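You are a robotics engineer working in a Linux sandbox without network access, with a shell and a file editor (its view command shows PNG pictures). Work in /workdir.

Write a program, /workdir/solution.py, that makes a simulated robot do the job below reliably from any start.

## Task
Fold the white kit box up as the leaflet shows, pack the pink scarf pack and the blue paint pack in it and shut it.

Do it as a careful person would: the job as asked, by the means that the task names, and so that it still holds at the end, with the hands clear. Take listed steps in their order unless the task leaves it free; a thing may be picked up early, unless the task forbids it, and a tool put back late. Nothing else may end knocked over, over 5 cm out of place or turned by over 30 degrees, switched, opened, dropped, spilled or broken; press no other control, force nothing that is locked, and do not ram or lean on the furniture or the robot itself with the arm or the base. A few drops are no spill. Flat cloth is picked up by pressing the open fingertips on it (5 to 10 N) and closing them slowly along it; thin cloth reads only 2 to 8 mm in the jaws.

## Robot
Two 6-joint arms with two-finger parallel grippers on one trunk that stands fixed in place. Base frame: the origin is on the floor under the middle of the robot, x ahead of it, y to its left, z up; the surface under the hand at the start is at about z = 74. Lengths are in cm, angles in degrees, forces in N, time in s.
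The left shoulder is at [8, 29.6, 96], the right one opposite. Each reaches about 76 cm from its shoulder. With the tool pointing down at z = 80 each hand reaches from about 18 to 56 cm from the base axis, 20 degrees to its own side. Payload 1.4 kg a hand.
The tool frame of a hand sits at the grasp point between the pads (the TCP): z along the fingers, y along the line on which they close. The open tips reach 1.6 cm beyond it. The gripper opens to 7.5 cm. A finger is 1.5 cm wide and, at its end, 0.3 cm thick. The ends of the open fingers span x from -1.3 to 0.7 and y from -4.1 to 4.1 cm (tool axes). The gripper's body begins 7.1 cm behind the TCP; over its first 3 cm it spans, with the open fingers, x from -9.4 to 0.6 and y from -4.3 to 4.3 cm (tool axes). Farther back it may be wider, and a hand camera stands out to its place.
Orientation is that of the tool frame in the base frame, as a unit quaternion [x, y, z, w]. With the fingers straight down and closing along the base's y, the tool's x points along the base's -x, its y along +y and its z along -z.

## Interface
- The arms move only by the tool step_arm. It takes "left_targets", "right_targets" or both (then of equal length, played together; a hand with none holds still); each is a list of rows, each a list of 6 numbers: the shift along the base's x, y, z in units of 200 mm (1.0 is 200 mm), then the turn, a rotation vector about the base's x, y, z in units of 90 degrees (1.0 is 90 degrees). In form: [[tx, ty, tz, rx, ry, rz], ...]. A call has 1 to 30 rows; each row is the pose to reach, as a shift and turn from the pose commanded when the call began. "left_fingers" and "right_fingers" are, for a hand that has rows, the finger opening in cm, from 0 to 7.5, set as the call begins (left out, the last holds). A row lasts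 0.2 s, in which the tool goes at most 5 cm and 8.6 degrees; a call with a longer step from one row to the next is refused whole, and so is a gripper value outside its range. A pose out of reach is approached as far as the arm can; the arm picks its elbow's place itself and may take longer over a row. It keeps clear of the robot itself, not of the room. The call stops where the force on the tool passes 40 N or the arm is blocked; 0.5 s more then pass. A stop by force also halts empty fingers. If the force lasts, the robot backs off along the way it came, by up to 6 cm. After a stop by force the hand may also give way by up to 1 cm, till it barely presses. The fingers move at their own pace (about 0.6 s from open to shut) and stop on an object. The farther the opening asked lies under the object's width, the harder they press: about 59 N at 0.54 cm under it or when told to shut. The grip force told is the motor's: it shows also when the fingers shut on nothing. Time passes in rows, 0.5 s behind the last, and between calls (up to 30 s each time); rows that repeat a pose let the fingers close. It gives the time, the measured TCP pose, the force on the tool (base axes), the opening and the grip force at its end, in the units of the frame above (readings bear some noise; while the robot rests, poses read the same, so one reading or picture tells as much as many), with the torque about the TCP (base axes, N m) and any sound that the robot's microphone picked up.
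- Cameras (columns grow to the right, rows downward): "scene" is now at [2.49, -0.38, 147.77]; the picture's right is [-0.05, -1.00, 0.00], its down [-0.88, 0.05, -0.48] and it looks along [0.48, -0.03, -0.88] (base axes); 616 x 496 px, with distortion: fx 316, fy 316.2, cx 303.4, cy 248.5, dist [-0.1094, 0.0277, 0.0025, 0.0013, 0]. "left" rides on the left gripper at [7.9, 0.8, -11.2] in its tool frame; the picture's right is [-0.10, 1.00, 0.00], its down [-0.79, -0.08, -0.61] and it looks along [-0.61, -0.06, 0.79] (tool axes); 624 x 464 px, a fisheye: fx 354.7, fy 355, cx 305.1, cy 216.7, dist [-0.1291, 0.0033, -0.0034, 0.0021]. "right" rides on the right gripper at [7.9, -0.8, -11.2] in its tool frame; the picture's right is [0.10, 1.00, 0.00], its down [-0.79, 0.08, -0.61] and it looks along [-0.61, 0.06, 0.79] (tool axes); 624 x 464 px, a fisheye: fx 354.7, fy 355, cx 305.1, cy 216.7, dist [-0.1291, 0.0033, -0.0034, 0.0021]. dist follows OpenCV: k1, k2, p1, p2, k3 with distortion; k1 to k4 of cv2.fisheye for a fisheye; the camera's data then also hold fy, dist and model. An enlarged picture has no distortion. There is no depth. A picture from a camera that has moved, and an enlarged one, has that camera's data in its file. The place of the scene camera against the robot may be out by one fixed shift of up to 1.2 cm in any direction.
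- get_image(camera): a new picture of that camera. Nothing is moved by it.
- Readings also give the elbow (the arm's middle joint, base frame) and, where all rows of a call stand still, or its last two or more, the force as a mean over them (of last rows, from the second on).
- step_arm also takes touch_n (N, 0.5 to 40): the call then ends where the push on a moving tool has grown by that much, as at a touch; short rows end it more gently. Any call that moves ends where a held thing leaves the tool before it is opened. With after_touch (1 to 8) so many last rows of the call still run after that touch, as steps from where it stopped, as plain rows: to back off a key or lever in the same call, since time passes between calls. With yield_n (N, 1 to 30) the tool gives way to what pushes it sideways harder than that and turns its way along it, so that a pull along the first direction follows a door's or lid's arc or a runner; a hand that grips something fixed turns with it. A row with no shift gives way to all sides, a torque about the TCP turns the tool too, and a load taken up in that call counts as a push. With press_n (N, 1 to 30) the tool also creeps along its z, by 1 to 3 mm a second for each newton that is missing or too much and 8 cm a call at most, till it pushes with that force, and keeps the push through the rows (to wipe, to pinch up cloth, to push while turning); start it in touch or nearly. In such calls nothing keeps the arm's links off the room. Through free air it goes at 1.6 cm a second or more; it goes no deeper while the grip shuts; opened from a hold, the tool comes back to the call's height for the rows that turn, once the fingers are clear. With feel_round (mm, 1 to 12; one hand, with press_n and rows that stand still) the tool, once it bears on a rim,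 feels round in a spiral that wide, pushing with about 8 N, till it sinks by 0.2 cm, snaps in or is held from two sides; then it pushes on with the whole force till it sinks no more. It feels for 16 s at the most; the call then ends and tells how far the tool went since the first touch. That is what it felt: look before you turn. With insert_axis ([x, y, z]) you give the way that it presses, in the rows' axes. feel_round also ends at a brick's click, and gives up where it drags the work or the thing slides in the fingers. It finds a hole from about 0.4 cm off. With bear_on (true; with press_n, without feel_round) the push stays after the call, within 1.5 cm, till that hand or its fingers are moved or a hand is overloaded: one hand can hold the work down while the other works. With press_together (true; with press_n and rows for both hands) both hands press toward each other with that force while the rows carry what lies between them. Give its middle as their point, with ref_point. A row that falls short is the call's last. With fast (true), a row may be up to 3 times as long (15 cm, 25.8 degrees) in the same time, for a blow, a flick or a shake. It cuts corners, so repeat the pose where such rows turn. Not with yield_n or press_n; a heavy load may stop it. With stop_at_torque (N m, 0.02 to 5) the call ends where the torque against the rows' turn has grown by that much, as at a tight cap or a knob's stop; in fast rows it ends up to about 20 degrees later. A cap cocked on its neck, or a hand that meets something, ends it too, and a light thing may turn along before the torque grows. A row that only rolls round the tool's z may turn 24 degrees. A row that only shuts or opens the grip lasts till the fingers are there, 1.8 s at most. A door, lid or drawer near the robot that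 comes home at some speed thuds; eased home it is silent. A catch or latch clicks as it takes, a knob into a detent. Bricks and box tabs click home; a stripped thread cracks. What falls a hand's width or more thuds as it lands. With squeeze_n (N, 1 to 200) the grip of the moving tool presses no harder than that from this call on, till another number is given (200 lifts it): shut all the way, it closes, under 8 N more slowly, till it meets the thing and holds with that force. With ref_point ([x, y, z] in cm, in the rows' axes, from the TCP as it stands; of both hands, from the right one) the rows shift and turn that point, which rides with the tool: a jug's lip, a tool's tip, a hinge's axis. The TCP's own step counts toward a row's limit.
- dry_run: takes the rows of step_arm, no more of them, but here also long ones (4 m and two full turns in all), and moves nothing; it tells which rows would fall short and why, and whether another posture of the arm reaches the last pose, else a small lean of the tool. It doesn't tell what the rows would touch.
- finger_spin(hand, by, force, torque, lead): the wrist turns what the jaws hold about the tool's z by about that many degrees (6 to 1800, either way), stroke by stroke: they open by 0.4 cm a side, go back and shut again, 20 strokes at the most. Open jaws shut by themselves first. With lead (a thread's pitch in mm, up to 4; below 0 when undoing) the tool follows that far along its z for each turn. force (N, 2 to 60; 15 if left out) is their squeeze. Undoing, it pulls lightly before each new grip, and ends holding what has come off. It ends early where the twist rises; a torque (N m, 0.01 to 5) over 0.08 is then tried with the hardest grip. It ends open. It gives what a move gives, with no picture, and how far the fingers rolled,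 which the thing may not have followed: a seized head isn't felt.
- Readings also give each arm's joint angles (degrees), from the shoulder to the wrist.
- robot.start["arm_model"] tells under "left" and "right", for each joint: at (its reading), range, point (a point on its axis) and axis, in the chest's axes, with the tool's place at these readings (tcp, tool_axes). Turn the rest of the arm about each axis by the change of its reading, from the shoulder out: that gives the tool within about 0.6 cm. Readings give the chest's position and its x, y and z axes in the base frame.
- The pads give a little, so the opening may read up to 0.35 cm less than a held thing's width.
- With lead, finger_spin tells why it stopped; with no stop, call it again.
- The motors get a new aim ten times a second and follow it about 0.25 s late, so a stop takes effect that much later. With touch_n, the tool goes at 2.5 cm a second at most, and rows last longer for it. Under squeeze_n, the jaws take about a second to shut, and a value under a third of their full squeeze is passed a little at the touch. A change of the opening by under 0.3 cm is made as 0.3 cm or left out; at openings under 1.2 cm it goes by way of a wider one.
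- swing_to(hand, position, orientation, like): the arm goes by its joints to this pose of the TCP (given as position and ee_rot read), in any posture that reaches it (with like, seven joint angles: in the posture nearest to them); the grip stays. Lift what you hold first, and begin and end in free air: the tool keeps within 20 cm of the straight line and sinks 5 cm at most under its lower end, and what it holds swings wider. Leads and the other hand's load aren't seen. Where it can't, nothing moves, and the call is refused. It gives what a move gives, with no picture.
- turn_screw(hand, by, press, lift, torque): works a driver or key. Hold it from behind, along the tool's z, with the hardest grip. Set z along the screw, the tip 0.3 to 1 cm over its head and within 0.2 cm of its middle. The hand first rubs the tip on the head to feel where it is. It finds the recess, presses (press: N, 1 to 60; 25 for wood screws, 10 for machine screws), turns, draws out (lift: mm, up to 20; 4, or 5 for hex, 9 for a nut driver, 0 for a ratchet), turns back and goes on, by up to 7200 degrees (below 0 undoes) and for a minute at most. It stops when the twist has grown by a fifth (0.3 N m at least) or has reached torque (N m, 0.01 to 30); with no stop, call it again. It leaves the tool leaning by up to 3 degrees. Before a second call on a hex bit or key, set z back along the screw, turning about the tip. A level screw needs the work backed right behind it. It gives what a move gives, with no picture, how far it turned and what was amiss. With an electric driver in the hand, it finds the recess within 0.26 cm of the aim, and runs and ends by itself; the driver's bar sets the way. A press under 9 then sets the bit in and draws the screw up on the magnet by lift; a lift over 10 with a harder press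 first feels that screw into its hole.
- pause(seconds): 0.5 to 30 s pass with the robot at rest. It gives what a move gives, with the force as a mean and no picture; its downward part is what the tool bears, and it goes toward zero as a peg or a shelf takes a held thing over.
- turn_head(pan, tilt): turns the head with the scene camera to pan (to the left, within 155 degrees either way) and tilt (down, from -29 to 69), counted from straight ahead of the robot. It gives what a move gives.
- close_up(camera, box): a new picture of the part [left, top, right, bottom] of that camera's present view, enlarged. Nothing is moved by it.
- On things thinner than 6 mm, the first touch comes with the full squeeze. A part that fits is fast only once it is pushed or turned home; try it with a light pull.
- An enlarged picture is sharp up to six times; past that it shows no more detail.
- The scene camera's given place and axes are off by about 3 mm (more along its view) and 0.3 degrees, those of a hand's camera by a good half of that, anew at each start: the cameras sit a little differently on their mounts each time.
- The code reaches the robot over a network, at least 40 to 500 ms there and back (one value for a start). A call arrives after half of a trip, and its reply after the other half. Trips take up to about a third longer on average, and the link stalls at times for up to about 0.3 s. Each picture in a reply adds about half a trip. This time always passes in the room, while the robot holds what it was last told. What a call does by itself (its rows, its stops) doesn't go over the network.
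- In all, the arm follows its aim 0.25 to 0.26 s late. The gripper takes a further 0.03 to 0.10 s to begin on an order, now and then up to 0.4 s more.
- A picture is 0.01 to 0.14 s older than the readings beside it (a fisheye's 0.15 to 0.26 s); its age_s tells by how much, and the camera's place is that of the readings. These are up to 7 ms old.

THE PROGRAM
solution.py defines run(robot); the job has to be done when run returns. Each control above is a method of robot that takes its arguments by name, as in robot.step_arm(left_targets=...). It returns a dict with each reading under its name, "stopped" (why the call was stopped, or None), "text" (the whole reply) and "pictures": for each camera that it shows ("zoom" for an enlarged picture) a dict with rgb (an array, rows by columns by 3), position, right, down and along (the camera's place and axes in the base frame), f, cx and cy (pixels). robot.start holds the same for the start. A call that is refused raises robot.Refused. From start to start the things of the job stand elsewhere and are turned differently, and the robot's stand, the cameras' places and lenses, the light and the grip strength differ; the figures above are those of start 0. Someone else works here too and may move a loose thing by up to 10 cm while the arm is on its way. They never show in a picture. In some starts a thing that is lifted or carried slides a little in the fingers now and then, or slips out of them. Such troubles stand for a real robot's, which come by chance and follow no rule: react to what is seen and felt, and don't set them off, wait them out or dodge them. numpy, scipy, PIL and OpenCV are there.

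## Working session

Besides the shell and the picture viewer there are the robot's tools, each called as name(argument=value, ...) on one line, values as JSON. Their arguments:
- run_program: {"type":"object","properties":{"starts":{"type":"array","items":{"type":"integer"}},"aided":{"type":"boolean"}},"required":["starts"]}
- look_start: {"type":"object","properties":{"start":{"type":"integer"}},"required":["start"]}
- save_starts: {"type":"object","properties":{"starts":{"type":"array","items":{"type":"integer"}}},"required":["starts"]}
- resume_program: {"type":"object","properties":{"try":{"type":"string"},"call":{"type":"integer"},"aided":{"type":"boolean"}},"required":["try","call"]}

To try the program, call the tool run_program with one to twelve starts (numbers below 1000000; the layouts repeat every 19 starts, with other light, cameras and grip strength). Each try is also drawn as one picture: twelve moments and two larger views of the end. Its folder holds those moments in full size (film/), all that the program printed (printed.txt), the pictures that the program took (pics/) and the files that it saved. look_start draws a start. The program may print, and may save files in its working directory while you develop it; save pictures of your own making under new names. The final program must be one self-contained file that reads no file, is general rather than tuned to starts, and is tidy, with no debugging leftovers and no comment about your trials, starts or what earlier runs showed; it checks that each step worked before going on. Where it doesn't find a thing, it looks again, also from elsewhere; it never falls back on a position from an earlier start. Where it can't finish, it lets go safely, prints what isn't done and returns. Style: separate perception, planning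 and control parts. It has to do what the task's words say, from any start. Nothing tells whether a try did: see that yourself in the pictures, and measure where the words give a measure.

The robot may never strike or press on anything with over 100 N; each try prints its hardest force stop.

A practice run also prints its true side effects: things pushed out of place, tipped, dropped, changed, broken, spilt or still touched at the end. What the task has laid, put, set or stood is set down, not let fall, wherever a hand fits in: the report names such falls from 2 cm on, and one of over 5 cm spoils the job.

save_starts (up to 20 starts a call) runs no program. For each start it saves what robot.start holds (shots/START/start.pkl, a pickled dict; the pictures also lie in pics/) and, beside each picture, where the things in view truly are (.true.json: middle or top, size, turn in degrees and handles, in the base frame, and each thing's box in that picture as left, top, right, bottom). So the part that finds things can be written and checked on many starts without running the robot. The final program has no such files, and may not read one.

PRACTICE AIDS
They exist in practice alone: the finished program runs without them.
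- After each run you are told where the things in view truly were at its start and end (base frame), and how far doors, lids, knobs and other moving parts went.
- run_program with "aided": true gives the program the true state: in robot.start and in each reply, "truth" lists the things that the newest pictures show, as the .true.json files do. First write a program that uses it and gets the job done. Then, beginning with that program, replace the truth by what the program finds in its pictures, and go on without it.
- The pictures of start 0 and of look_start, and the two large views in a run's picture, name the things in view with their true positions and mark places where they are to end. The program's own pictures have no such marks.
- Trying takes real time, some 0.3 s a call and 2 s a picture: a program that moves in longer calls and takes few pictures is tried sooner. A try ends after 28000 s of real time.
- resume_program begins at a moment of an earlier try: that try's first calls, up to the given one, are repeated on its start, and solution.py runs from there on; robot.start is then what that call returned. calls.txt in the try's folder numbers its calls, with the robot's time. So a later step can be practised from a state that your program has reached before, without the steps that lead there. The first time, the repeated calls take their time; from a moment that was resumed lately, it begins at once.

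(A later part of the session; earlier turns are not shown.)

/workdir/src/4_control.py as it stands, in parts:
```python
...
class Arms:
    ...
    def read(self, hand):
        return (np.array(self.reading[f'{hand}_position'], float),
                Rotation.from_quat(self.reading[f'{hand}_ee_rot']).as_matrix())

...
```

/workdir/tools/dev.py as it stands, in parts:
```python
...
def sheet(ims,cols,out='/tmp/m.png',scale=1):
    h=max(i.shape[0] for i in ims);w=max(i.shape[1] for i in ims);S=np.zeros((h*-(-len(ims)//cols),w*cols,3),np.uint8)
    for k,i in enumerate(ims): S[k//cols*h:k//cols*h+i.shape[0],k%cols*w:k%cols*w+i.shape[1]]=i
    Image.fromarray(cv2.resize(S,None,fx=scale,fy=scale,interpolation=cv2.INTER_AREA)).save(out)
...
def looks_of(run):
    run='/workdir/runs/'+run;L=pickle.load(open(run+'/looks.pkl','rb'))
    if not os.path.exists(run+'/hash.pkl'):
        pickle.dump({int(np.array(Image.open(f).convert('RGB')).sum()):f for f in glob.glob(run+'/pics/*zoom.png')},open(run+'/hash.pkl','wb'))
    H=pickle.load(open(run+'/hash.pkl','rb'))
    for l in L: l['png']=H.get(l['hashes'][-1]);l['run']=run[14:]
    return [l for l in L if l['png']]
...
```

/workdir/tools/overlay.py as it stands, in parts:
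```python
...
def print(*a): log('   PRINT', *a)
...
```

resume_program(try="064_start16", call=205, aided=true)

```text
start 16: the program ran to its end; ended at 1318 s after 489 calls; force stops 1, the hardest at 40 N; side effects: none; picture: runs/065_start16/film.png
truly, at the start (base frame, cm): white kit box middle [40.0, -0.3, 74.1], turned 141.0 degrees; pink scarf pack middle [65.1, -1.8, 75.0], turned 87.0 degrees; white kit box inside top [39.9, -0.4, 74.3], turned 141.0 degrees; blue paint pack middle [65.9, 16.3, 74.9], turned -165.0 degrees; white kit box back wall middle [33.3, -8.7, 74.1], turned to -0.0 degrees (shut 90.0, open 0.0); white kit box right front ear middle [38.0, 15.1, 74.1], turned to -0.0 degrees (shut 90.0, open 0.0); white kit box lid middle [26.9, -16.6, 74.1], turned to 0.0 degrees (shut 90.0, open 0.0); white kit box right back ear middle [24.6, -1.6, 74.1], turned to 0.0 degrees (shut 90.0, open 0.0); white kit box right side middle [31.2, 6.7, 74.1], turned to 0.0 degrees (shut 90.0, open 0.0); white kit box left back ear middle [42.0, -15.7, 74.1], turned to 0.0 degrees (shut 90.0, open 0.0); white kit box right lid wing middle [18.7, -10.5, 74.1], turned to 0.0 degrees (shut 90.0, open 0.0); white kit box left lid wing middle [34.6, -23.3, 74.1], turned to 0.0 degrees (shut 90.0, open 0.0); white kit box front wall middle [46.7, 8.0, 74.1], turned to -0.0 degrees (shut 90.0, open 0.0); white kit box wall top middle [48.5, 10.3, 74.1], turned to -0.0 degrees (shut 90.0, open 0.0); white kit box inner wall middle [50.3, 12.5, 74.1], turned to -0.0 degrees (shut 90.0, open 0.0); white kit box lid flap middle [20.8, -24.2, 74.1], turned to 0.0 degrees (shut 90.0, open 0.0)
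truly, at the end (base frame, cm): white kit box middle [37.7, 4.2, 74.2], turned 153.0 degrees; pink scarf pack middle [65.1, -1.8, 75.0], turned 87.0 degrees; white kit box inside top [37.6, 4.1, 74.3], turned 153.0 degrees; blue paint pack middle [65.9, 16.3, 74.9], turned -165.0 degrees; kit box leaflet middle [49.0, -30.0, 87.3], turned -132.0 degrees; white kit box lid flap middle [23.7, -23.1, 74.2], turned to 0.1 degrees (shut 90.0, open 0.0); white kit box left lid wing middle [37.1, -19.3, 74.2], turned to 0.8 degrees (shut 90.0, open 0.0); white kit box right front ear middle [35.7, 14.1, 77.2], turned to 88.4 degrees (shut 90.0, open 0.0); white kit box lid middle [28.2, -14.4, 74.1], turned to 0.0 degrees (shut 90.0, open 0.0); white kit box inner wall middle [42.1, 12.9, 80.6], turned to 65.6 degrees (shut 90.0, open 0.0); white kit box wall top middle [42.9, 14.4, 78.5], turned to 16.3 degrees (shut 90.0, open 0.0); white kit box front wall middle [42.1, 12.9, 76.2], turned to 52.5 degrees (shut 90.0, open 0.0); white kit box right side middle [29.5, 8.4, 76.7], turned to 78.3 degrees (shut 90.0, open 0.0); white kit box right lid wing middle [19.0, -10.1, 74.2], turned to 0.1 degrees (shut 90.0, open 0.0); white kit box left back ear middle [39.7, -5.8, 77.2], turned to 86.5 degrees (shut 90.0, open 0.0); white kit box back wall middle [32.8, -5.3, 74.2], turned to -0.0 degrees (shut 90.0, open 0.0)
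truly, parts that move: white kit box back wall turns from 90 (shut) to 0 (open) degrees: -0 at the start, -3.3 to 2.4 on the way, -0 at the end; white kit box right front ear turns from 90 (shut) to 0 (open) degrees: -0 at the start, -0 to 149.2 on the way, 88.4 at the end; white kit box lid turns from 90 (shut) to 0 (open) degrees: 0 at the start, -0.1 to 2.5 on the way, 0 at the end; white kit box right back ear turns from 90 (shut) to 0 (open) degrees: 0 at the start, -0.9 to 148.8 on the way, 87.6 at the end; white kit box right side turns from 90 (shut) to 0 (open) degrees: 0 at the start, 0 to 89.9 on the way, 78.3 at the end; white kit box left back ear turns from 90 (shut) to 0 (open) degrees: 0 at the start, -0.8 to 147.2 on the way, 86.5 at the end; white kit box right lid wing turns from 90 (shut) to 0 (open) degrees: 0 at the start, 0 to 0.2 on the way, 0.1 at the end; white kit box left lid wing turns from 90 (shut) to 0 (open) degrees: 0 at the start, 0 to 1.4 on the way, 0.8 at the end
 9.2 2.9) w=3.5 
[694] 602s    =: at (37.7 4.1 62.9) err (0.0 -0.1 -0.1) FW=46/52 WT=60/16 IW=31/66
   PRINT Stopped: could not slide the box. Not done: roll the front wall over, press the front wall's tabs home, pack the pink scarf pack, pack the blue paint pack, lift the flap, fold the flap up, li
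```

```bash
cd /workdir; grep -v '^      ' runs/065_start16/log.txt | cut -c1-170 | tail -n +5
```

```text
[206] 19s > fold the left back ear in right e21 c15 flip=1 pitch=-15 lead=40 | hold (16 6) e30 c2
[225] 52s    =: at (34.0 -7.9 51.5) err (0.1 -0.2 0.5) LS=75/74 LBE=88/87
[225] 54s > slide the box right e29 c0 to=(38.0 4.0 63.5) grip=(0.0 9.2 2.9) w=3.5 
[236] 66s    =: at (38.1 3.7 62.7) err (0.0 -0.2 -0.3)
[236] 66s > fold the left front ear in left e17 c22 flip=-1 pitch=30 lead=40 | hold (-21 -6) e30 c2
[252] 87s    =: at (38.2 3.7 62.6) err (0.1 -0.2 -0.4) L=3/0 LFE=62/61
[252] 87s > fold the right back ear in left e14 c12 flip=1 pitch=0 lead=40 | hold (-26 -6) e12 c2
[268] 106s    =: at (37.8 3.8 63.3) err (0.1 -0.2 0.3) RBE=61/61
[268] 107s > fold the right back ear in left e30 c0 flip=1 pitch=0 lead=0 | hold (-26 -6) e23 c2
[284] 129s    =: at (37.6 3.8 63.8) err (0.1 -0.2 -0.2) RBE=89/88
[284] 129s > lift the inner wall left e30 c2 flip=1 pitch=0 at=(13.9 1.8) 
   [287] STOP stopped in row 7 (left hand): the force on the tool passed its limit a
   PRINT lift the inner wall: stopped in row 7 (left hand): the force on the tool passed its limit at 40 N (the readings are from after the stop); the commanded pose is n
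[293] 135s    =: at (37.6 3.8 63.8) err (0.1 -0.2 -0.2)
[293] 135s > lift the inner wall left e30 c8 flip=1 pitch=0 at=(13.9 1.8) 
[303] 142s    =: at (37.4 3.5 63.7) err (0.0 -0.2 -0.3) WT=17/13 IW=7/5
[303] 142s > fold the right front ear in left e30 c0 flip=1 pitch=0 lead=0 | hold (-21 -6) e30 c2
[319] 165s    =: at (37.5 3.5 63.7) err (0.1 -0.2 -0.3) RFE=90/89
[319] 165s > fold the left front ear in left e30 c10 flip=-1 pitch=30 lead=0 | hold (-21 -6) e30 c2
[335] 189s    =: at (37.4 3.5 63.7) err (0.0 -0.2 -0.3) LFE=90/88
[335] 189s > raise the front wall left e26 c0 flip=1 pitch=0 at=(13.3 1.8) | hold (-3 -2) e30 c9
[352] 216s    =: at (37.5 3.5 63.4) err (0.1 -0.2 0.4) FW=36/37 WT=32/16 IW=13/26
[352] 217s > roll the front wall over left e20 c0 flip=1 pitch=0 at=(13.3 1.8) | hold (-3 2) e27 c10
[371] 238s    =: at (37.5 3.5 63.4) err (0.1 -0.2 0.4) FW=48/49 WT=40/16 IW=15/36 LS=80/78
[371] 238s > roll the front wall over left e20 c0 flip=1 pitch=0 at=(13.3 1.8) | hold (-3 2) e27 c10
[390] 261s    =: at (37.5 3.5 63.4) err (0.1 -0.2 0.4) FW=51/51 WT=45/16 IW=18/47
[390] 262s > roll the front wall over left e21 c0 flip=1 pitch=0 at=(13.3 1.8) | hold (-3 2) e27 c10
[409] 282s    =: at (37.5 3.5 63.4) err (0.1 -0.2 0.4) FW=44/51 WT=59/16 IW=26/61
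[409] 283s > roll the front wall over left e23 c0 flip=1 pitch=0 at=(13.3 1.8) | hold (-3 2) e27 c10
[428] 305s    =: at (37.5 3.5 63.4) err (0.0 -0.2 0.4) FW=46/52 WT=59/16 IW=26/61
[428] 305s > roll the front wall over left e23 c0 flip=1 pitch=0 at=(13.3 1.8) | hold (-3 2) e27 c10
[447] 326s    =: at (37.6 3.6 63.4) err (0.1 -0.2 0.4) WT=57/16 IW=27/61
[447] 327s > roll the front wall over left e23 c6 flip=1 pitch=0 at=(13.3 1.8) | hold (-3 2) e27 c10
[466] 347s    =: at (37.5 3.6 63.4) err (0.0 -0.2 0.4) WT=57/16 IW=27/61
[466] 348s > roll the front wall over left e30 c12 flip=1 pitch=15 at=(13.3 1.8) | hold (-3 -2) e30 c9
[485] 367s    =: at (37.5 3.6 63.4) err (0.0 -0.2 0.4) FW=45/53 WT=64/16 IW=28/66
[485] 367s > roll the front wall over left e30 c12 flip=1 pitch=15 at=(13.3 1.8) | hold (-3 -2) e30 c9
[504] 388s    =: at (37.5 3.5 63.4) err (0.0 -0.2 0.4) FW=45/53 WT=64/16 IW=28/66
[504] 388s > roll the front wall over left e30 c18 flip=1 pitch=15 at=(13.3 1.8) | hold (-3 -2) e30 c9
[523] 409s    =: at (37.5 3.5 63.3) err (0.0 -0.2 0.3) FW=47/53 WT=61/16 IW=29/66
[523] 411s > slide the box right e28 c2 to=(38.0 4.0 63.3) grip=(-4.0 9.2 2.9) w=3.5 
[534] 422s    =: at (37.7 4.0 63.2) err (0.0 -0.2 0.2) FW=46/53 WT=61/16 IW=30/66
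[534] 423s > slide the box left e21 c0 to=(38.0 4.0 63.2) grip=(0.0 9.2 2.9) w=3.5 
[544] 433s    =: at (37.8 4.0 63.1) err (0.1 -0.2 0.1) FW=46/53 WT=61/16 IW=30/66
[544] 434s > slide the box left e21 c0 to=(38.0 4.0 63.1) grip=(0.0 9.2 2.9) w=3.5 
[554] 444s    =: at (37.8 4.0 63.1) err (0.1 -0.2 0.1) FW=46/53 WT=61/16 IW=30/66
[554] 446s > slide the box left e21 c0 to=(38.0 4.0 63.1) grip=(0.0 9.2 2.9) w=3.5 
[564] 456s    =: at (37.8 4.0 63.0) err (0.1 -0.2 0.0) FW=46/53 WT=61/16 IW=30/66
[564] 457s > slide the box left e22 c0 to=(38.0 4.0 63.0) grip=(0.0 9.2 2.9) w=3.5 
[574] 467s    =: at (37.8 4.0 63.0) err (0.1 -0.2 0.0) FW=46/53 WT=61/16 IW=30/66
[574] 468s > slide the box left e22 c0 to=(38.0 4.0 63.0) grip=(0.0 9.2 2.9) w=3.5 
[584] 478s    =: at (37.8 4.0 63.0) err (0.1 -0.2 -0.0) FW=46/53 WT=61/16 IW=30/66
[584] 479s > slide the box left e22 c0 to=(38.0 4.0 63.0) grip=(0.0 9.2 2.9) w=3.5 
[594] 489s    =: at (37.8 4.0 63.0) err (0.1 -0.2 0.0) FW=46/53 WT=61/16 IW=30/66
[594] 491s > slide the box left e22 c0 to=(38.0 4.0 63.0) grip=(0.0 9.2 2.9) w=3.5 
[604] 501s    =: at (37.8 4.0 63.0) err (0.1 -0.2 -0.0) FW=46/53 WT=61/16 IW=30/66
[604] 503s > slide the box left e22 c0 to=(38.0 4.0 63.0) grip=(0.0 9.2 2.9) w=3.5 
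[614] 513s    =: at (37.8 4.0 63.0) err (0.0 -0.1 0.0) FW=46/53 WT=61/16 IW=30/66
[614] 514s > slide the box left e22 c0 to=(38.0 4.0 63.0) grip=(0.0 9.2 2.9) w=3.5 
[624] 524s    =: at (37.7 4.1 63.1) err (0.1 -0.1 0.1) FW=46/53 WT=61/16 IW=30/66
[624] 525s > slide the box left e21 c0 to=(38.0 4.0 63.1) grip=(0.0 9.2 2.9) w=3.5 
[634] 535s    =: at (37.7 4.0 63.1) err (0.0 -0.2 0.1) FW=46/53 WT=60/16 IW=30/66
[634] 536s > slide the box left e21 c0 to=(38.0 4.0 63.1) grip=(0.0 9.2 2.9) w=3.5 
[644] 546s    =: at (37.8 4.0 63.0) err (0.1 -0.2 0.0) FW=46/53 WT=60/16 IW=30/66
[644] 548s > slide the box left e22 c0 to=(38.0 4.0 63.0) grip=(0.0 9.2 2.9) w=3.5 
[654] 558s    =: at (37.8 4.0 63.1) err (0.1 -0.2 0.1) FW=46/53 WT=60/16 IW=30/66
[654] 559s > slide the box left e21 c0 to=(38.0 4.0 63.1) grip=(0.0 9.2 2.9) w=3.5 
[664] 569s    =: at (37.8 4.0 63.1) err (0.1 -0.2 0.1) FW=46/53 WT=60/16 IW=30/66
[664] 570s > slide the box left e21 c0 to=(38.0 4.0 63.1) grip=(0.0 9.2 2.9) w=3.5 
[674] 581s    =: at (37.7 4.0 63.1) err (0.0 -0.2 0.1) FW=46/53 WT=60/16 IW=30/66
[674] 582s > slide the box left e21 c0 to=(38.0 4.0 63.1) grip=(0.0 9.2 2.9) w=3.5 
[684] 591s    =: at (37.7 4.1 63.1) err (0.1 -0.1 0.1) FW=46/53 WT=60/16 IW=31/66
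[684] 592s > slide the box left e21 c0 to=(38.0 4.0 63.1) grip=(0.0 9.2 2.9) w=3.5 
[694] 602s    =: at (37.7 4.1 62.9) err (0.0 -0.1 -0.1) FW=46/52 WT=60/16 IW=31/66
   PRINT Stopped: could not slide the box. Not done: roll the front wall over, press the front wall's tabs home, pack the pink scarf pack, pack the blue paint pack, lift 
```

```bash
cd /workdir; awk '/^\[284\] 129s >/,/^\[303\]/' runs/065_start16/log.txt | cut -c1-150; awk '/^\[335\] 189s >/,/^\[390\]/' runs/065_start16/log.txt | cut -c1-150; grep -n "def roll" -A45 ops2.py | cut -c1-200 | head -90
```

```text
[284] 129s > lift the inner wall left e30 c2 flip=1 pitch=0 at=(13.9 1.8) 
      [285] l (11.9 2.1 7.1)(19.3 2.1 7.0) F (-0 1 1) box (0.1 0.1 0.2) 0 
   [287] STOP stopped in row 7 (left hand): the force on the tool passed its limit a
      [287] l (12.0 2.2 0.1)(19.4 2.2 -0.0) F (-1 -2 1) box (0.1 0.1 0.2) 0 
   PRINT lift the inner wall: stopped in row 7 (left hand): the force on the tool passed its limit at 40 N (the readings are from after the stop); the
      [288] l (11.9 2.2 0.1)(19.3 2.2 0.0) F (0 -1 1) box (0.1 0.1 0.2) 0 
      [289] l (11.9 2.3 7.8)(19.3 2.4 7.7) F (0 -0 -2) box (0.1 0.1 0.2) 0 
      [290] l (11.8 2.5 12.5)(19.2 2.5 12.3) F (0 2 -2) box (0.1 0.1 0.2) 0 
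      [291] l (23.3 21.7 22.3)(29.9 24.9 22.3) F (2 -2 0) box (0.1 0.1 0.2) 0 
[293] 135s    =: at (37.6 3.8 63.8) err (0.1 -0.2 -0.2)
[293] 135s > lift the inner wall left e30 c8 flip=1 pitch=0 at=(13.9 1.8) 
      [294] l (12.0 1.9 7.0)(19.4 1.9 6.9) F (-0 5 -1) box (0.1 0.1 0.2) 0 
      [296] l (11.8 2.0 -0.1)(19.2 2.0 -0.4) F (1 1 17) box (0.1 0.1 0.2) 0 
      [297] l (12.2 2.0 -0.0)(18.7 2.0 -0.3) F (2 -0 16) box (0.4 0.1 0.2) 0 
      [298] l (12.2 2.0 -0.0)(16.1 2.0 4.1) F (2 -0 17) box (0.4 0.1 0.2) 0 IW=22 WT=38
      [299] l (12.7 2.1 0.3)(15.4 2.1 3.2) F (3 5 4) box (-0.1 0.1 0.2) 0 IW=5 WT=13
      [300] l (12.4 1.8 0.6)(17.3 1.8 6.2) F (-0 1 -1) box (-0.2 0.1 0.2) 0 
      [301] l (11.2 1.8 7.0)(18.6 1.7 7.0) F (1 -2 -0) box (-0.2 0.1 0.2) 0 
      [302] l (23.3 21.7 22.4)(29.9 25.0 22.5) F (1 -2 1) box (-0.2 0.1 0.2) 0 
[303] 142s    =: at (37.4 3.5 63.7) err (0.0 -0.2 -0.3) WT=17/13 IW=7/5
[335] 189s > raise the front wall left e26 c0 flip=1 pitch=0 at=(13.3 1.8) | hold (-3 -2) e30 c9
      [336] r (-3.0 -1.9 8.5)w0.00 F (-1 0 2) box (0.1 0.1 0.2) 0 
      [338] r (-3.0 -2.0 0.4)w0.00 F (-4 3 4) box (0.1 0.1 0.1) 0 
      [339] r (-3.3 -2.0 0.2)w0.00 F (1 0 10) box (0.1 0.1 0.1) 0 
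      [340] l (12.6 1.9 7.1)(19.2 1.9 7.1) F (-1 4 -0) box (0.1 0.1 0.1) 0 
      [341] l (12.4 1.9 0.0)(19.0 1.9 -0.1) F (0 -2 8) box (0.1 0.1 0.1) 0 
      [342] l (13.0 1.9 0.0)(18.2 1.9 -0.1) F (0 0 7) box (0.1 0.1 0.1) 0 
      [343] l (13.6 1.7 3.6)w0.21 F (2 -1 2) box (0.1 0.1 0.1) -1 IW=54 WT=36
      [344] l (9.2 1.8 8.6)w0.21 F (5 2 0) box (0.1 0.1 0.1) -1 FW=68 IW=17 WT=14
      [346] l (11.0 1.8 7.8)w0.21 F (0 1 1) box (0.1 0.1 0.1) -1 FW=52 IW=27 WT=18
      [347] l (8.9 1.9 7.6)(12.9 1.8 8.0) F (0 1 0) box (0.1 0.1 0.1) -1 FW=41
      [348] l (8.9 1.8 11.2)(12.9 1.8 11.6) F (0 -2 -1) box (0.1 0.1 0.1) -1 FW=37 IW=26
      [349] l (25.2 22.5 22.4)(28.8 24.3 22.5) F (1 -4 2) box (0.1 0.1 0.1) -1 
      [350] r (-3.2 -1.8 8.0)w0.00 F (0 -0 -2) box (0.1 0.1 0.1) -1 
      [351] r (-41.5 -10.2 22.4)w0.00 F (2 -5 2) box (0.1 0.1 0.1) -1 
[352] 216s    =: at (37.5 3.5 63.4) err (0.1 -0.2 0.4) FW=36/37 WT=32/16 IW=13/26
[352] 217s > roll the front wall over left e20 c0 flip=1 pitch=0 at=(13.3 1.8) | hold (-3 2) e27 c10
      [353] r (-3.0 2.2 8.5)w0.00 F (-3 1 2) box (0.2 0.1 0.1) -0 
      [355] r (-3.0 2.2 0.4)w0.00 F (-4 2 3) box (0.2 0.1 0.1) -0 
      [356] r (-3.3 2.3 0.1)w0.00 F (2 -1 9) box (0.2 0.1 0.1) -0 
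      [357] l (14.4 2.0 11.0)(20.1 2.0 9.1) F (-3 9 -1) box (0.2 0.1 0.1) -0 
      [358] l (13.3 1.9 6.9)(19.0 1.9 5.0) F (2 -3 -1) box (0.2 0.1 0.1) -0 
      [359] l (5.1 1.8 7.6)(11.0 1.8 6.6) F (3 -4 1) box (0.2 0.1 0.1) -0 FW=90 IW=34 LFE=96 RFE=93 WT=24
      [360] l (4.5 1.8 6.5)(10.5 1.8 6.4) F (0 -2 8) box (0.2 0.1 0.1) -0 IW=55 LFE=99 LS=76 WT=21
      [361] l (4.9 1.8 5.6)(10.9 1.8 5.4) F (-4 1 18) box (0.2 0.1 0.1) -0 IW=72 LS=78 WT=17
      [362] l (6.0 1.8 5.7)(8.4 1.8 5.7) F (-0 -4 4) box (0.2 0.1 0.1) -0 FW=84 IW=68 LFE=89 RFE=88 RS=80 WT=29
      [363] l (7.8 1.8 6.3)w0.00 F (0 -2 3) box (0.2 0.1 0.1) -0 FW=70 IW=60
      [364] l (7.9 1.8 6.6)w0.00 F (-0 1 1) box (0.2 0.1 0.1) -0 IW=55 WT=27
      [365] l (7.9 1.8 5.8)w0.00 F (-0 6 8) box (0.2 0.1 0.1) -0 FW=67 IW=69 WT=33
      [366] l (6.6 1.8 6.5)(9.6 1.8 6.6) F (1 -0 1) box (0.2 0.1 0.1) -0 FW=83 IW=52 WT=25
      [367] l (6.6 1.9 8.8)(9.6 1.9 8.8) F (1 4 -2) box (0.2 0.1 0.1) -0 FW=74 IW=42 WT=19
      [368] l (25.6 22.8 22.5)(28.3 24.2 22.5) F (2 -3 1) box (0.2 0.1 0.1) -0 FW=49 IW=36 WT=16
      [369] r (-3.2 2.2 8.0)w0.00 F (-0 -0 -2) box (0.2 0.1 0.1) -0 
      [370] r (-41.3 -10.4 22.6)w0.00 F (-0 -1 1) box (0.2 0.1 0.1) -0 
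[371] 238s    =: at (37.5 3.5 63.4) err (0.1 -0.2 0.4) FW=48/49 WT=40/16 IW=15/36 LS=80/78
[371] 238s > roll the front wall over left e20 c0 flip=1 pitch=0 at=(13.3 1.8) | hold (-3 2) e27 c10
      [372] r (-3.2 2.1 8.5)w0.00 F (-4 3 2) box (0.1 0.2 0.1) -0 
      [374] r (-3.0 2.0 0.4)w0.00 F (-1 0 2) box (0.1 0.2 0.2) -0 
      [375] r (-3.3 2.1 0.1)w0.00 F (0 -0 10) box (0.1 0.2 0.1) -0 
      [376] l (12.3 1.9 12.2)(18.1 1.9 10.4) F (-2 7 0) box (0.1 0.2 0.1) -0 
      [377] l (11.1 1.8 7.8)(16.9 1.9 6.0) F (1 -3 -0) box (0.1 0.2 0.1) -0 
      [378] l (4.6 1.9 6.9)(10.5 1.9 6.2) F (1 7 0) box (0.1 0.2 0.1) -0 FW=90 IW=48 LFE=93 RFE=93 WT=22
      [379] l (4.4 1.8 5.8)(10.3 1.8 5.7) F (1 -0 6) box (0.1 0.2 0.1) -0 IW=68
      [380] l (5.1 1.8 4.9)(11.1 1.8 4.7) F (-5 -1 16) box (0.1 0.2 0.1) -0 FW=89 IW=87 LFE=89 LS=80 RFE=89 WT=18
      [381] l (5.6 1.8 5.0)(8.4 1.8 4.9) F (-2 -2 4) box (0.1 0.2 0.1) -0 WT=22
      [382] l (7.9 1.8 5.9)w0.00 F (2 6 3) box (0.1 0.2 0.1) -0 FW=76 IW=69 WT=26
      [383] l (8.1 1.8 6.1)w0.00 F (-0 0 1) box (0.1 0.2 0.1) -0 IW=62 WT=23
      [384] l (8.1 1.8 5.7)w0.00 F (1 1 8) box (0.1 0.2 0.1) -0 IW=71 LFE=88 WT=27
      [385] l (6.8 1.8 6.1)(9.8 1.8 6.1) F (1 -1 0) box (0.1 0.2 0.1) -0 FW=88 IW=59 LFE=90 WT=22
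      [386] l (6.8 1.8 8.8)(9.8 1.8 8.8) F (1 2 -2) box (0.1 0.2 0.1) -0 FW=68 IW=51 LFE=88 WT=18
      [387] l (25.5 23.0 22.4)(28.2 24.3 22.4) F (3 -4 3) box (0.1 0.2 0.1) -0 FW=51 IW=47
      [388] r (-3.3 2.1 8.1)w0.00 F (0 0 -2) box (0.1 0.2 0.1) -0 
      [389] r (-41.4 -10.4 22.4)w0.00 F (1 2 -3) box (0.1 0.2 0.1) -0 
[390] 261s    =: at (37.5 3.5 63.4) err (0.1 -0.2 0.4) FW=51/51 WT=45/16 IW=18/47
```

```bash
cd /workdir; grep -n "^def " ops2.py | cut -c1-120; grep -l "roll" runs/0[45]*/printed.txt | head -20; ls runs | tail -32 | tr '\n' ' '
```

```text
1:def lost(v): return float(np.nan_to_num(v,nan=-50).min())
2:def hold_plan(b,h,spots,avoid=None,P=None):
16:def hold(b,h,pt,L,F=12):
20:def unhold(b,h,along=False):
22:def clear(b,h):
94:def ear(b,su,sv,goal=150,given=None):
102:def carry(b,goal,sides=(1,-1)):
118:def uz(a): return np.array([np.cos(np.radians(a)),0,np.sin(np.radians(a))])
119:def ridge(al): return np.array([8.15,0,.125])+5.11*uz(al)
120:def face(al,psi,r):
156:def pk(b,n):
158:def drag(b,n,goal,F=5):
171:def put(b,n,slots,sq=10):
190:def stride(L,A,s,th):
196:def astride(c,top,A,s=1.8,F=10,wait=10,step=12,verbose=True):
208:def lidpt(be,la,d,dep):
211:def raise_lid(b,h='right',sv=-1,sq=10,p0=30,top=92):
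226:def fold2(c,goal):
234:def stride(L,A,r,th):
239:def fold2(c,goal):
246:def raise_lid(b,h='right',sv=-1,sq=10,p0=30,p1=20,top=75):
259:def close_lid(b,h='right',flip=1,lean=32):
275:def close_part(b,h='right',flip=-1,lean=28):
286:def Lp(lean,flip=-1): return rot(-Y,lean)@down(90*flip)
287:def lid1(b,P='right',H='left',vp=-3,vh=4,top=62):
312:def fork(b,H,g,vh=4,F=None,df=1.5,up=0,**kw):
315:def lid2(b,P='right',H='left',vp=-3,vh=4,top=62):
runs/040_start16/printed.txt
runs/043_start16/printed.txt
runs/044_start16/printed.txt
runs/051_start16/printed.txt
035_start16 036_start16 037_start16 038_start16 039_start16 040_start16 041_start16 042_start16 043_start16 044_start16 045_start16 046_start16 047_start16 048_start16 049_start16 050_start16 051_start16 052_start16 053_start16 054_start16 055_start16 056_start16 057_start16 058_start16 059_start16 060_start16 061_start16 062_start16 063_start13 063_start16 064_start16 065_start16 
```

```bash
cd /workdir; ls runs/065_start16/film | head -20; ls runs/065_start16/pics | wc -l; ls runs/065_start16/pics | sed -n 20,60p | tr '\n' ' '
```

```text
00_334s.png
01_366s.png
02_429s.png
03_478s.png
04_565s.png
05_627s.png
06_737s.png
07_821s.png
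08_961s.png
09_1067s.png
10_1249s.png
11_1318s.png
152
297_zoom.png 312_zoom.json 312_zoom.png 314_zoom.json 314_zoom.png 329_zoom.json 329_zoom.png 331_zoom.json 331_zoom.png 339_zoom.json 339_zoom.png 341_zoom.json 341_zoom.png 349_zoom.json 349_zoom.png 351_zoom.json 351_zoom.png 366_zoom.json 366_zoom.png 368_zoom.json 368_zoom.png 384_zoom.json 384_zoom.png 386_zoom.json 386_zoom.png 402_zoom.json 402_zoom.png 404_zoom.json 404_zoom.png 422_zoom.json 422_zoom.png 424_zoom.json 424_zoom.png 442_zoom.json 442_zoom.png 444_zoom.json 444_zoom.png 461_zoom.json 461_zoom.png 464_zoom.json 464_zoom.png 
```

```bash
cd /workdir; sed -n 118,155p ops2.py | cut -c1-210; for r in 040 043 044 051; do echo == $r; grep -i -B12 -A6 "roll" runs/${r}_start16/printed.txt | cut -c1-170 | head -34; done | head -90
```

```text
def uz(a): return np.array([np.cos(np.radians(a)),0,np.sin(np.radians(a))])
def ridge(al): return np.array([8.15,0,.125])+5.11*uz(al)
def face(al,psi,r):
    """point on the outer face of the inner wall, r from the first top hinge"""
    b1=min(psi,al+90);return ridge(al)+.67*uz(b1)+(r-.67)*uz(psi)+.125*uz(psi-90)
class Front:
    def __init__(s,b,flip=1,pitch=0,h='left'): s.b=b;s.flip=flip;s.pitch=pitch;s.h=h;s.v=2.*flip*Y
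    def R(s,roll): return rot(-Y,roll)@down(-90*s.flip,s.pitch)
    def P(s,pt,roll,F=None,y=0): return s.b.P(s.h,pt+s.v,s.R(roll),(0,s.flip*y,1.6),F)
    def state(s): a=s.b.ang('front wall');return a,a+s.b.ang('wall top')+s.b.ang('inner wall')
    def grab(s,tilt=35,W=3):
        b,h=s.b,s.h;b.box();al,psi=s.state();E=ridge(al)+5.5*uz(psi)
        t=np.array([E[0]-max(0,E[2]-.8)*np.tan(np.radians(tilt))+.1,0,.35]);d=uz(90-tilt)
        b.travel(h,s.P(t+7*d+.4*X,-tilt,y=W/2),W,floor=5)
        b.go(h,[s.P(t+2*d+.4*X,-tilt,y=W/2),s.P(t+.4*X,-tilt,y=W/2),s.P(t-.4*X,-tilt,-X,y=W/2)],step=1.5);b.st(h,'under')
        r=np.linalg.norm(t-.4*X-ridge(al))
        b.go(h,[s.P(ridge(al)+r*uz(a),-tilt,y=W/2*(1-k)) for k,a in zip((.3,.7,1),np.linspace(10,90-tilt,3))],0,squeeze_n=40,hold=4);b.st(h,'pinched')
        s.r=r;return r
    def lead(s,path,tag,F=None):
        s.b.go(s.h,[s.P(ridge(a)+s.r*uz(p),p-90,F) for a,p in path],step=2);s.b.st(s.h,tag)
    def push(s,al,psi,W=6,r=4.,tilt=-15,last=240,N=5):
        b,h=s.b,s.h;b.box();y=-W/2-.15
        def at(a,p,F=1,gap=0,y=y):
            n=uz(p-90);roll=np.interp(p,(100,170),(tilt,0));pull=np.interp(p,(170,225),(0,3))
            return s.P(face(a,p,r)+gap*n,roll,F*(-np.interp(p,(110,160),(2.5,N))*n+pull*uz(p)),y)
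        b.travel(h,s.P(face(al,psi,r)+[1.5,0,5],tilt,y=y),W)
        b.go(h,[at(al,psi,0,1.2),at(al,psi,0)],step=2)
        p0=min(psi+92-al,175)
        b.go(h,[at(al+(90-al)*k,psi+(p0-psi)*k,k) for k in (.3,.6,1)],step=1.5);b.st(h,'up')
        b.go(h,[at(90,p) for p in np.linspace(p0,180,4)],step=1.5);b.st(h,'180')
        b.go(h,[at(90,p) for p in np.linspace(180,last,6)],step=1);b.st(h,'deep')
        z=b.tips(h)[0][2]
        b.go(h,s.P(np.array([7.8,0,z]),0,-4*Z),0,squeeze_n=12,hold=8);b.st(h,'shut')
        z=b.tips(h)[0][2]
        b.go(h,s.P(np.array([7.8,0,z]),0),0,squeeze_n=30,hold=3);b.st(h,'30')
        b.go(h,s.P(np.array([7.8,0,z]),0),0,squeeze_n=200,hold=3);b.st(h,'60')
        b.go(h,s.P(np.array([7.8,0,z]),0,-10*Z),hold=3);b.st(h,'down')
        b.go(h,s.P(np.array([7.8,0,z]),0),3,hold=2);b.rel(h,7*Z);b.st(h,'done')
== 040
[1]  l (28.5 27.7 22.3)(33.0 31.6 22.2) F (0 0 0) box (0.0 0.0 0.1) -0  LBE=67 LS=89 RBE=81 RFE=90 RS=89 WT=91
carry 23.5 left [0.   8.68 2.72]
carried [48.7 15.1 74. ] 54.72757855140162
right lid wing (23.5, 'right', 1, 5, array([-22. ,   8.2,   0. ]))
[13] seat r (-22.5 6.8 0.2)(-22.5 12.5 0.0) F (0 1 -18) box (0.0 0.0 0.2) 0  FW=89 IW=88
[14] rolled r (-22.6 6.6 0.0)(-22.5 9.5 3.1) F (1 2 -16) box (0.0 0.0 0.2) 0  RLW=11
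[16] done r (-22.2 5.7 6.7)(-22.2 13.1 6.7) F (0 -0 1) box (0.0 0.0 0.2) 0  
[19] seat r (-22.4 6.6 0.2)(-22.4 12.6 0.0) F (0 1 -18) box (0.0 0.1 0.2) -1  
[20] rolled r (-22.5 6.7 0.0)(-22.5 9.8 3.4) F (1 1 -15) box (0.1 -0.0 0.2) 0  RLW=64
[22] done r (-22.2 5.6 6.9)(-22.2 12.9 6.9) F (1 -0 0) box (0.2 -0.1 0.2) 1  RLW=32
[25] seat r (-22.3 8.2 0.4)(-22.3 11.5 0.4) F (1 0 -9) box (0.1 -0.1 0.2) 0  RLW=36
[26] pinch r (-22.2 8.1 1.9)w0.21 F (0 0 -1) box (0.1 -0.1 0.1) 0  RLW=89
[27] over r (-22.4 6.3 0.9)w0.21 F (1 0 -1) box (0.3 -0.3 0.1) 0  RLW=148
[31] done r (-22.3 6.8 7.8)(-22.3 9.4 7.8) F (1 0 1) box (0.2 -0.6 0.1) 0  RLW=89
left lid wing (23.5, 'right', -1, 5, array([-22. ,  -8.2,   0. ]))
[35] seat r (-22.4 -12.3 -0.3)(-22.4 -6.6 -0.1) F (0 -1 -17) box (0.0 0.0 0.2) 0  
[36] rolled r (-22.2 -8.5 2.1)(-22.3 -6.5 0.1) F (1 -2 -15) box (0.0 0.0 0.2) 0  LLW=18
[38] done r (-22.1 -13.0 7.2)(-22.0 -5.7 7.2) F (0 0 -1) box (0.0 0.0 0.2) 0  
[41] seat r (-22.5 -12.3 -0.3)(-22.5 -6.3 -0.1) F (0 -0 -17) box (0.1 -0.1 0.2) 0  
[42] rolled r (-22.3 -9.4 3.5)(-22.4 -6.3 0.2) F (1 -1 -16) box (0.1 -0.1 0.2) 0  LLW=81
[44] done r (-22.2 -12.8 7.1)(-22.2 -5.5 7.1) F (0 0 -0) box (0.0 0.0 0.1) 0  LLW=38
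[47] seat r (-22.2 -10.4 -0.0)(-22.2 -8.2 0.1) F (1 -1 -8) box (0.1 0.1 0.2) 0  LLW=57
[48] pinch r (-22.5 -8.1 0.9)w0.26 F (1 -1 1) box (-0.2 -0.2 0.4) -1 2 LLW=86
[49] over r (-21.3 -6.6 2.6)w0.39 F (3 -4 -1) box (0.3 2.4 1.3) 3 8 LLW=134
[53] done r (-22.2 -9.7 7.7)(-22.2 -7.2 7.7) F (0 0 1) box (-0.4 0.7 0.1) 1  LLW=80 LF=1
lid flap (22.0, 'left', -1, 10, array([-28.56,   0.  ,   0.  ]))
[57] seat l (-33.0 0.7 -0.1)(-27.1 0.7 0.1) F (0 0 -18) box (-0.1 -0.1 0.2) 1  
[58] rolled l (-29.8 0.6 3.0)(-26.9 0.7 -0.0) F (-2 -0 -15) box (-0.1 -0.1 0.1) 1  LF=22
[60] done l (-33.6 0.1 7.2)(-26.1 0.1 7.1) F (0 0 -1) box (-0.1 -0.1 0.1) -0  
[63] seat l (-32.7 0.7 -0.1)(-27.3 0.6 0.1) F (0 -0 -18) box (-0.1 0.0 0.2) -0  
[64] rolled l (-30.2 0.6 3.1)(-27.4 0.6 0.1) F (-1 -0 -16) box (-0.1 0.0 0.1) -0  LF=80
[66] done l (-33.8 0.1 7.2)(-26.4 0.1 7.2) F (0 0 -1) box (0.1 -0.0 0.1) -0  LF=38
[69] seat l (-30.7 0.5 0.2)(-28.6 0.4 0.3) F (-1 -0 -9) box (-0.1 0.1 0.2) -0  LF=60
[70] pinch l (-28.7 0.4 1.1)w0.21 F (-0 1 0) box (-0.1 0.1 0.2) -0  L=2 LF=86
== 043
grip 4.68 11.2
pink scarf pack [51.1, 8.3, 81.2] 90.0 1
[42] over l (-5.3 0.2 7.0)(-0.6 0.2 7.0) F (0 -0 1) box (0.0 0.0 0.1) 0  
[43] down l (-5.5 0.1 1.0)(-0.8 0.0 1.0) F (0 0 -1) box (0.0 0.0 0.1) 0  
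pink scarf pack [29.8, -5.7, 75.4] 138.0 0
pink scarf pack [29.8, -5.7, 75.3] 138.0 0
[-2.97  0.15  1.3 ]
carry 24.2 left [4.   8.65 2.72]
carried [48.4 15.1 74. ] 54.39546601956689
MARK 56
lid flap (23.5, 'left', -1, 5, array([-28.56,   0.  ,   0.  ]))
[59] seat l (-33.1 0.7 -0.1)(-27.0 0.7 0.1) F (0 -0 -18) box (-0.1 -0.1 0.2) 1  
[60] rolled l (-28.8 0.7 1.6)(-27.1 0.7 0.0) F (-2 -0 -14) box (-0.2 -0.0 0.2) 1  LF=9
[62] done l (-33.4 0.1 7.3)(-26.1 0.1 7.2) F (0 0 -1) box (-0.2 -0.0 0.1) 1  
[65] seat l (-33.0 0.6 -0.2)(-27.0 0.6 0.0) F (0 -0 -18) box (-0.1 0.0 0.2) 0  
[66] rolled l (-30.4 0.6 3.2)(-27.4 0.6 0.0) F (0 0 -15) box (0.4 -0.1 0.2) 0  LF=60
[68] done l (-33.5 0.2 7.2)(-26.2 0.2 7.2) F (0 0 -1) box (0.8 -0.1 0.1) 0  LF=31
A 3.1000000000000014 top 105.1
astride 31.1 3.5599001246373043 6.84153965757554
[70] down l (-33.0 0.4 0.6)(-25.7 0.4 0.1) F (-1 -0 -9) box (0.0 0.0 0.1) 0  
[78] held l (-29.5 0.3 2.8)(-26.6 0.3 0.1) F (3 1 -7) box (1.9 -0.0 0.1) 0  LF=55
[83] done l (-32.6 0.2 8.0)(-25.6 0.1 6.9) F (0 0 0) box (2.1 -0.1 0.1) 0  LF=31
--
A 3.1000000000000014 top 105.1
astride 31.1 3.5599001246373043 6.84153965757554
[130] down l (-33.1 0.6 0.6)(-25.9 0.6 0.1) F (-1 -0 -9) box (0.0 0.0 0.1) 0  
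[138] held l (-29.7 0.5 2.8)(-26.7 0.5 0.0) F (3 1 -7) box (1.5 -0.0 0.1) 0  LF=51
[143] done l (-32.6 0.3 8.0)(-25.5 0.3 6.8) F (0 0 0) box (1.9 -0.1 0.1) 0  LF=31
A 3.1000000000000014 top 105.20000000000013
astride 31.2 3.614786067500113 6.839802299066286
[145] down l (-33.1 0.6 0.6)(-26.0 0.6 0.0) F (-1 0 -9) box (0.0 0.0 0.1) 0  
[153] held l (-29.6 0.5 2.7)(-26.7 0.5 -0.0) F (3 1 -7) box (1.7 -0.0 0.1) 0  LF=51
[158] done l (-32.6 0.2 8.2)(-25.6 0.2 6.9) F (0 0 -0) box (2.0 -0.1 0.1) 0  LF=31
right lid wing (19.0, 'right', 1, 20, array([-22. ,   8.2,   0. ]))
== 044
[0]  l (5.6 28.7 22.4)(8.0 30.5 22.3) F (0 0 0) box (0.0 0.0 0.2) 1  FW=90 IW=85 RBE=81 RFE=90 RS=90 WT=94
lid flap (23.5, 'left', -1, 5, array([-28.56,   0.  ,   0.  ]))
[3] seat l (-33.0 0.6 -0.2)(-27.0 0.5 0.0) F (0 -0 -17) box (-0.1 -0.1 0.1) 1  LBE=82 LS=90
[4] rolled l (-29.9 0.5 3.1)(-26.9 0.6 -0.0) F (-1 -0 -16) box (-0.2 -0.0 0.2) 1  LF=8
[6] done l (-33.5 0.1 7.1)(-26.1 0.1 7.1) F (0 0 -1) box (-0.2 -0.0 0.1) 1  
[9] seat l (-32.9 0.4 -0.2)(-27.0 0.4 0.0) F (0 -0 -17) box (-0.1 -0.1 0.2) 0  
[10] rolled l (-30.2 0.3 2.9)(-27.6 0.3 0.1) F (1 1 -15) box (1.0 -0.0 0.1) 0  LF=53
[12] done l (-33.5 0.1 7.0)(-26.0 0.1 7.0) F (0 0 -0) box (1.0 -0.0 0.1) 0  LF=31
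[15] seat l (-32.0 0.3 0.2)(-28.6 0.2 0.3) F (0 -0 -8) box (0.1 -0.0 0.1) 0  LF=34
   !! stopped in row 2 (left hand): the held thing left the tool; the commanded pose is now the measured one
[16] STOP left p [31.93 -9.02 78.15] p-cmd [-0.29 -1.73  0.55] stopped in row 2 (left hand): the held thing left the tool; the commanded pose is now the measured one
[16] pinch l (-30.0 -0.5 2.1)w0.21 F (0 0 0) box (-1.4 -0.5 0.1) 0  LF=89
[17] over l (-27.5 -0.3 1.7)w0.21 F (0 0 -1) box (0.0 -1.2 0.2) -2  LF=121
[21] done l (-29.9 0.0 7.6)(-27.4 -0.0 7.6) F (-0 -0 1) box (0.0 -1.1 0.1) -2  LF=69
astride 68.6 8.0 6.495753243808063
[23] down l (-31.4 0.4 1.1)(-24.2 0.4 0.2) F (-2 -0 -9) box (0.0 0.0 0.2) -0  
[33] held l (-26.7 0.4 0.6)(-24.8 0.4 0.2) F (2 0 -11) box (0.0 0.0 0.1) -0  LF=162
[38] done l (-29.8 0.2 7.9)(-24.1 0.2 6.7) F (0 0 1) box (0.2 -0.1 0.2) -0  LF=97
right lid wing (23.5, 'right', 1, 5, array([-22. ,   8.2,   0. ]))
```

```bash
cd /workdir; python3 - <<'E'
exec(open('/workdir/tools/dev.py').read())
L=looks_of('065_start16');print([l['n'] for l in L])
ims=[np.array(Image.open(l['png']).convert('RGB')) for l in L if l['n'] in (352,428)]
sheet(ims,2)
E
```

```text
[225, 236, 252, 268, 284, 293, 303, 319, 335, 352, 371, 390, 409, 428, 447, 466, 485, 504, 523, 534, 544, 554, 564, 574, 584, 594, 604, 614, 624, 634, 644, 654, 664, 674, 684, 694]
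```

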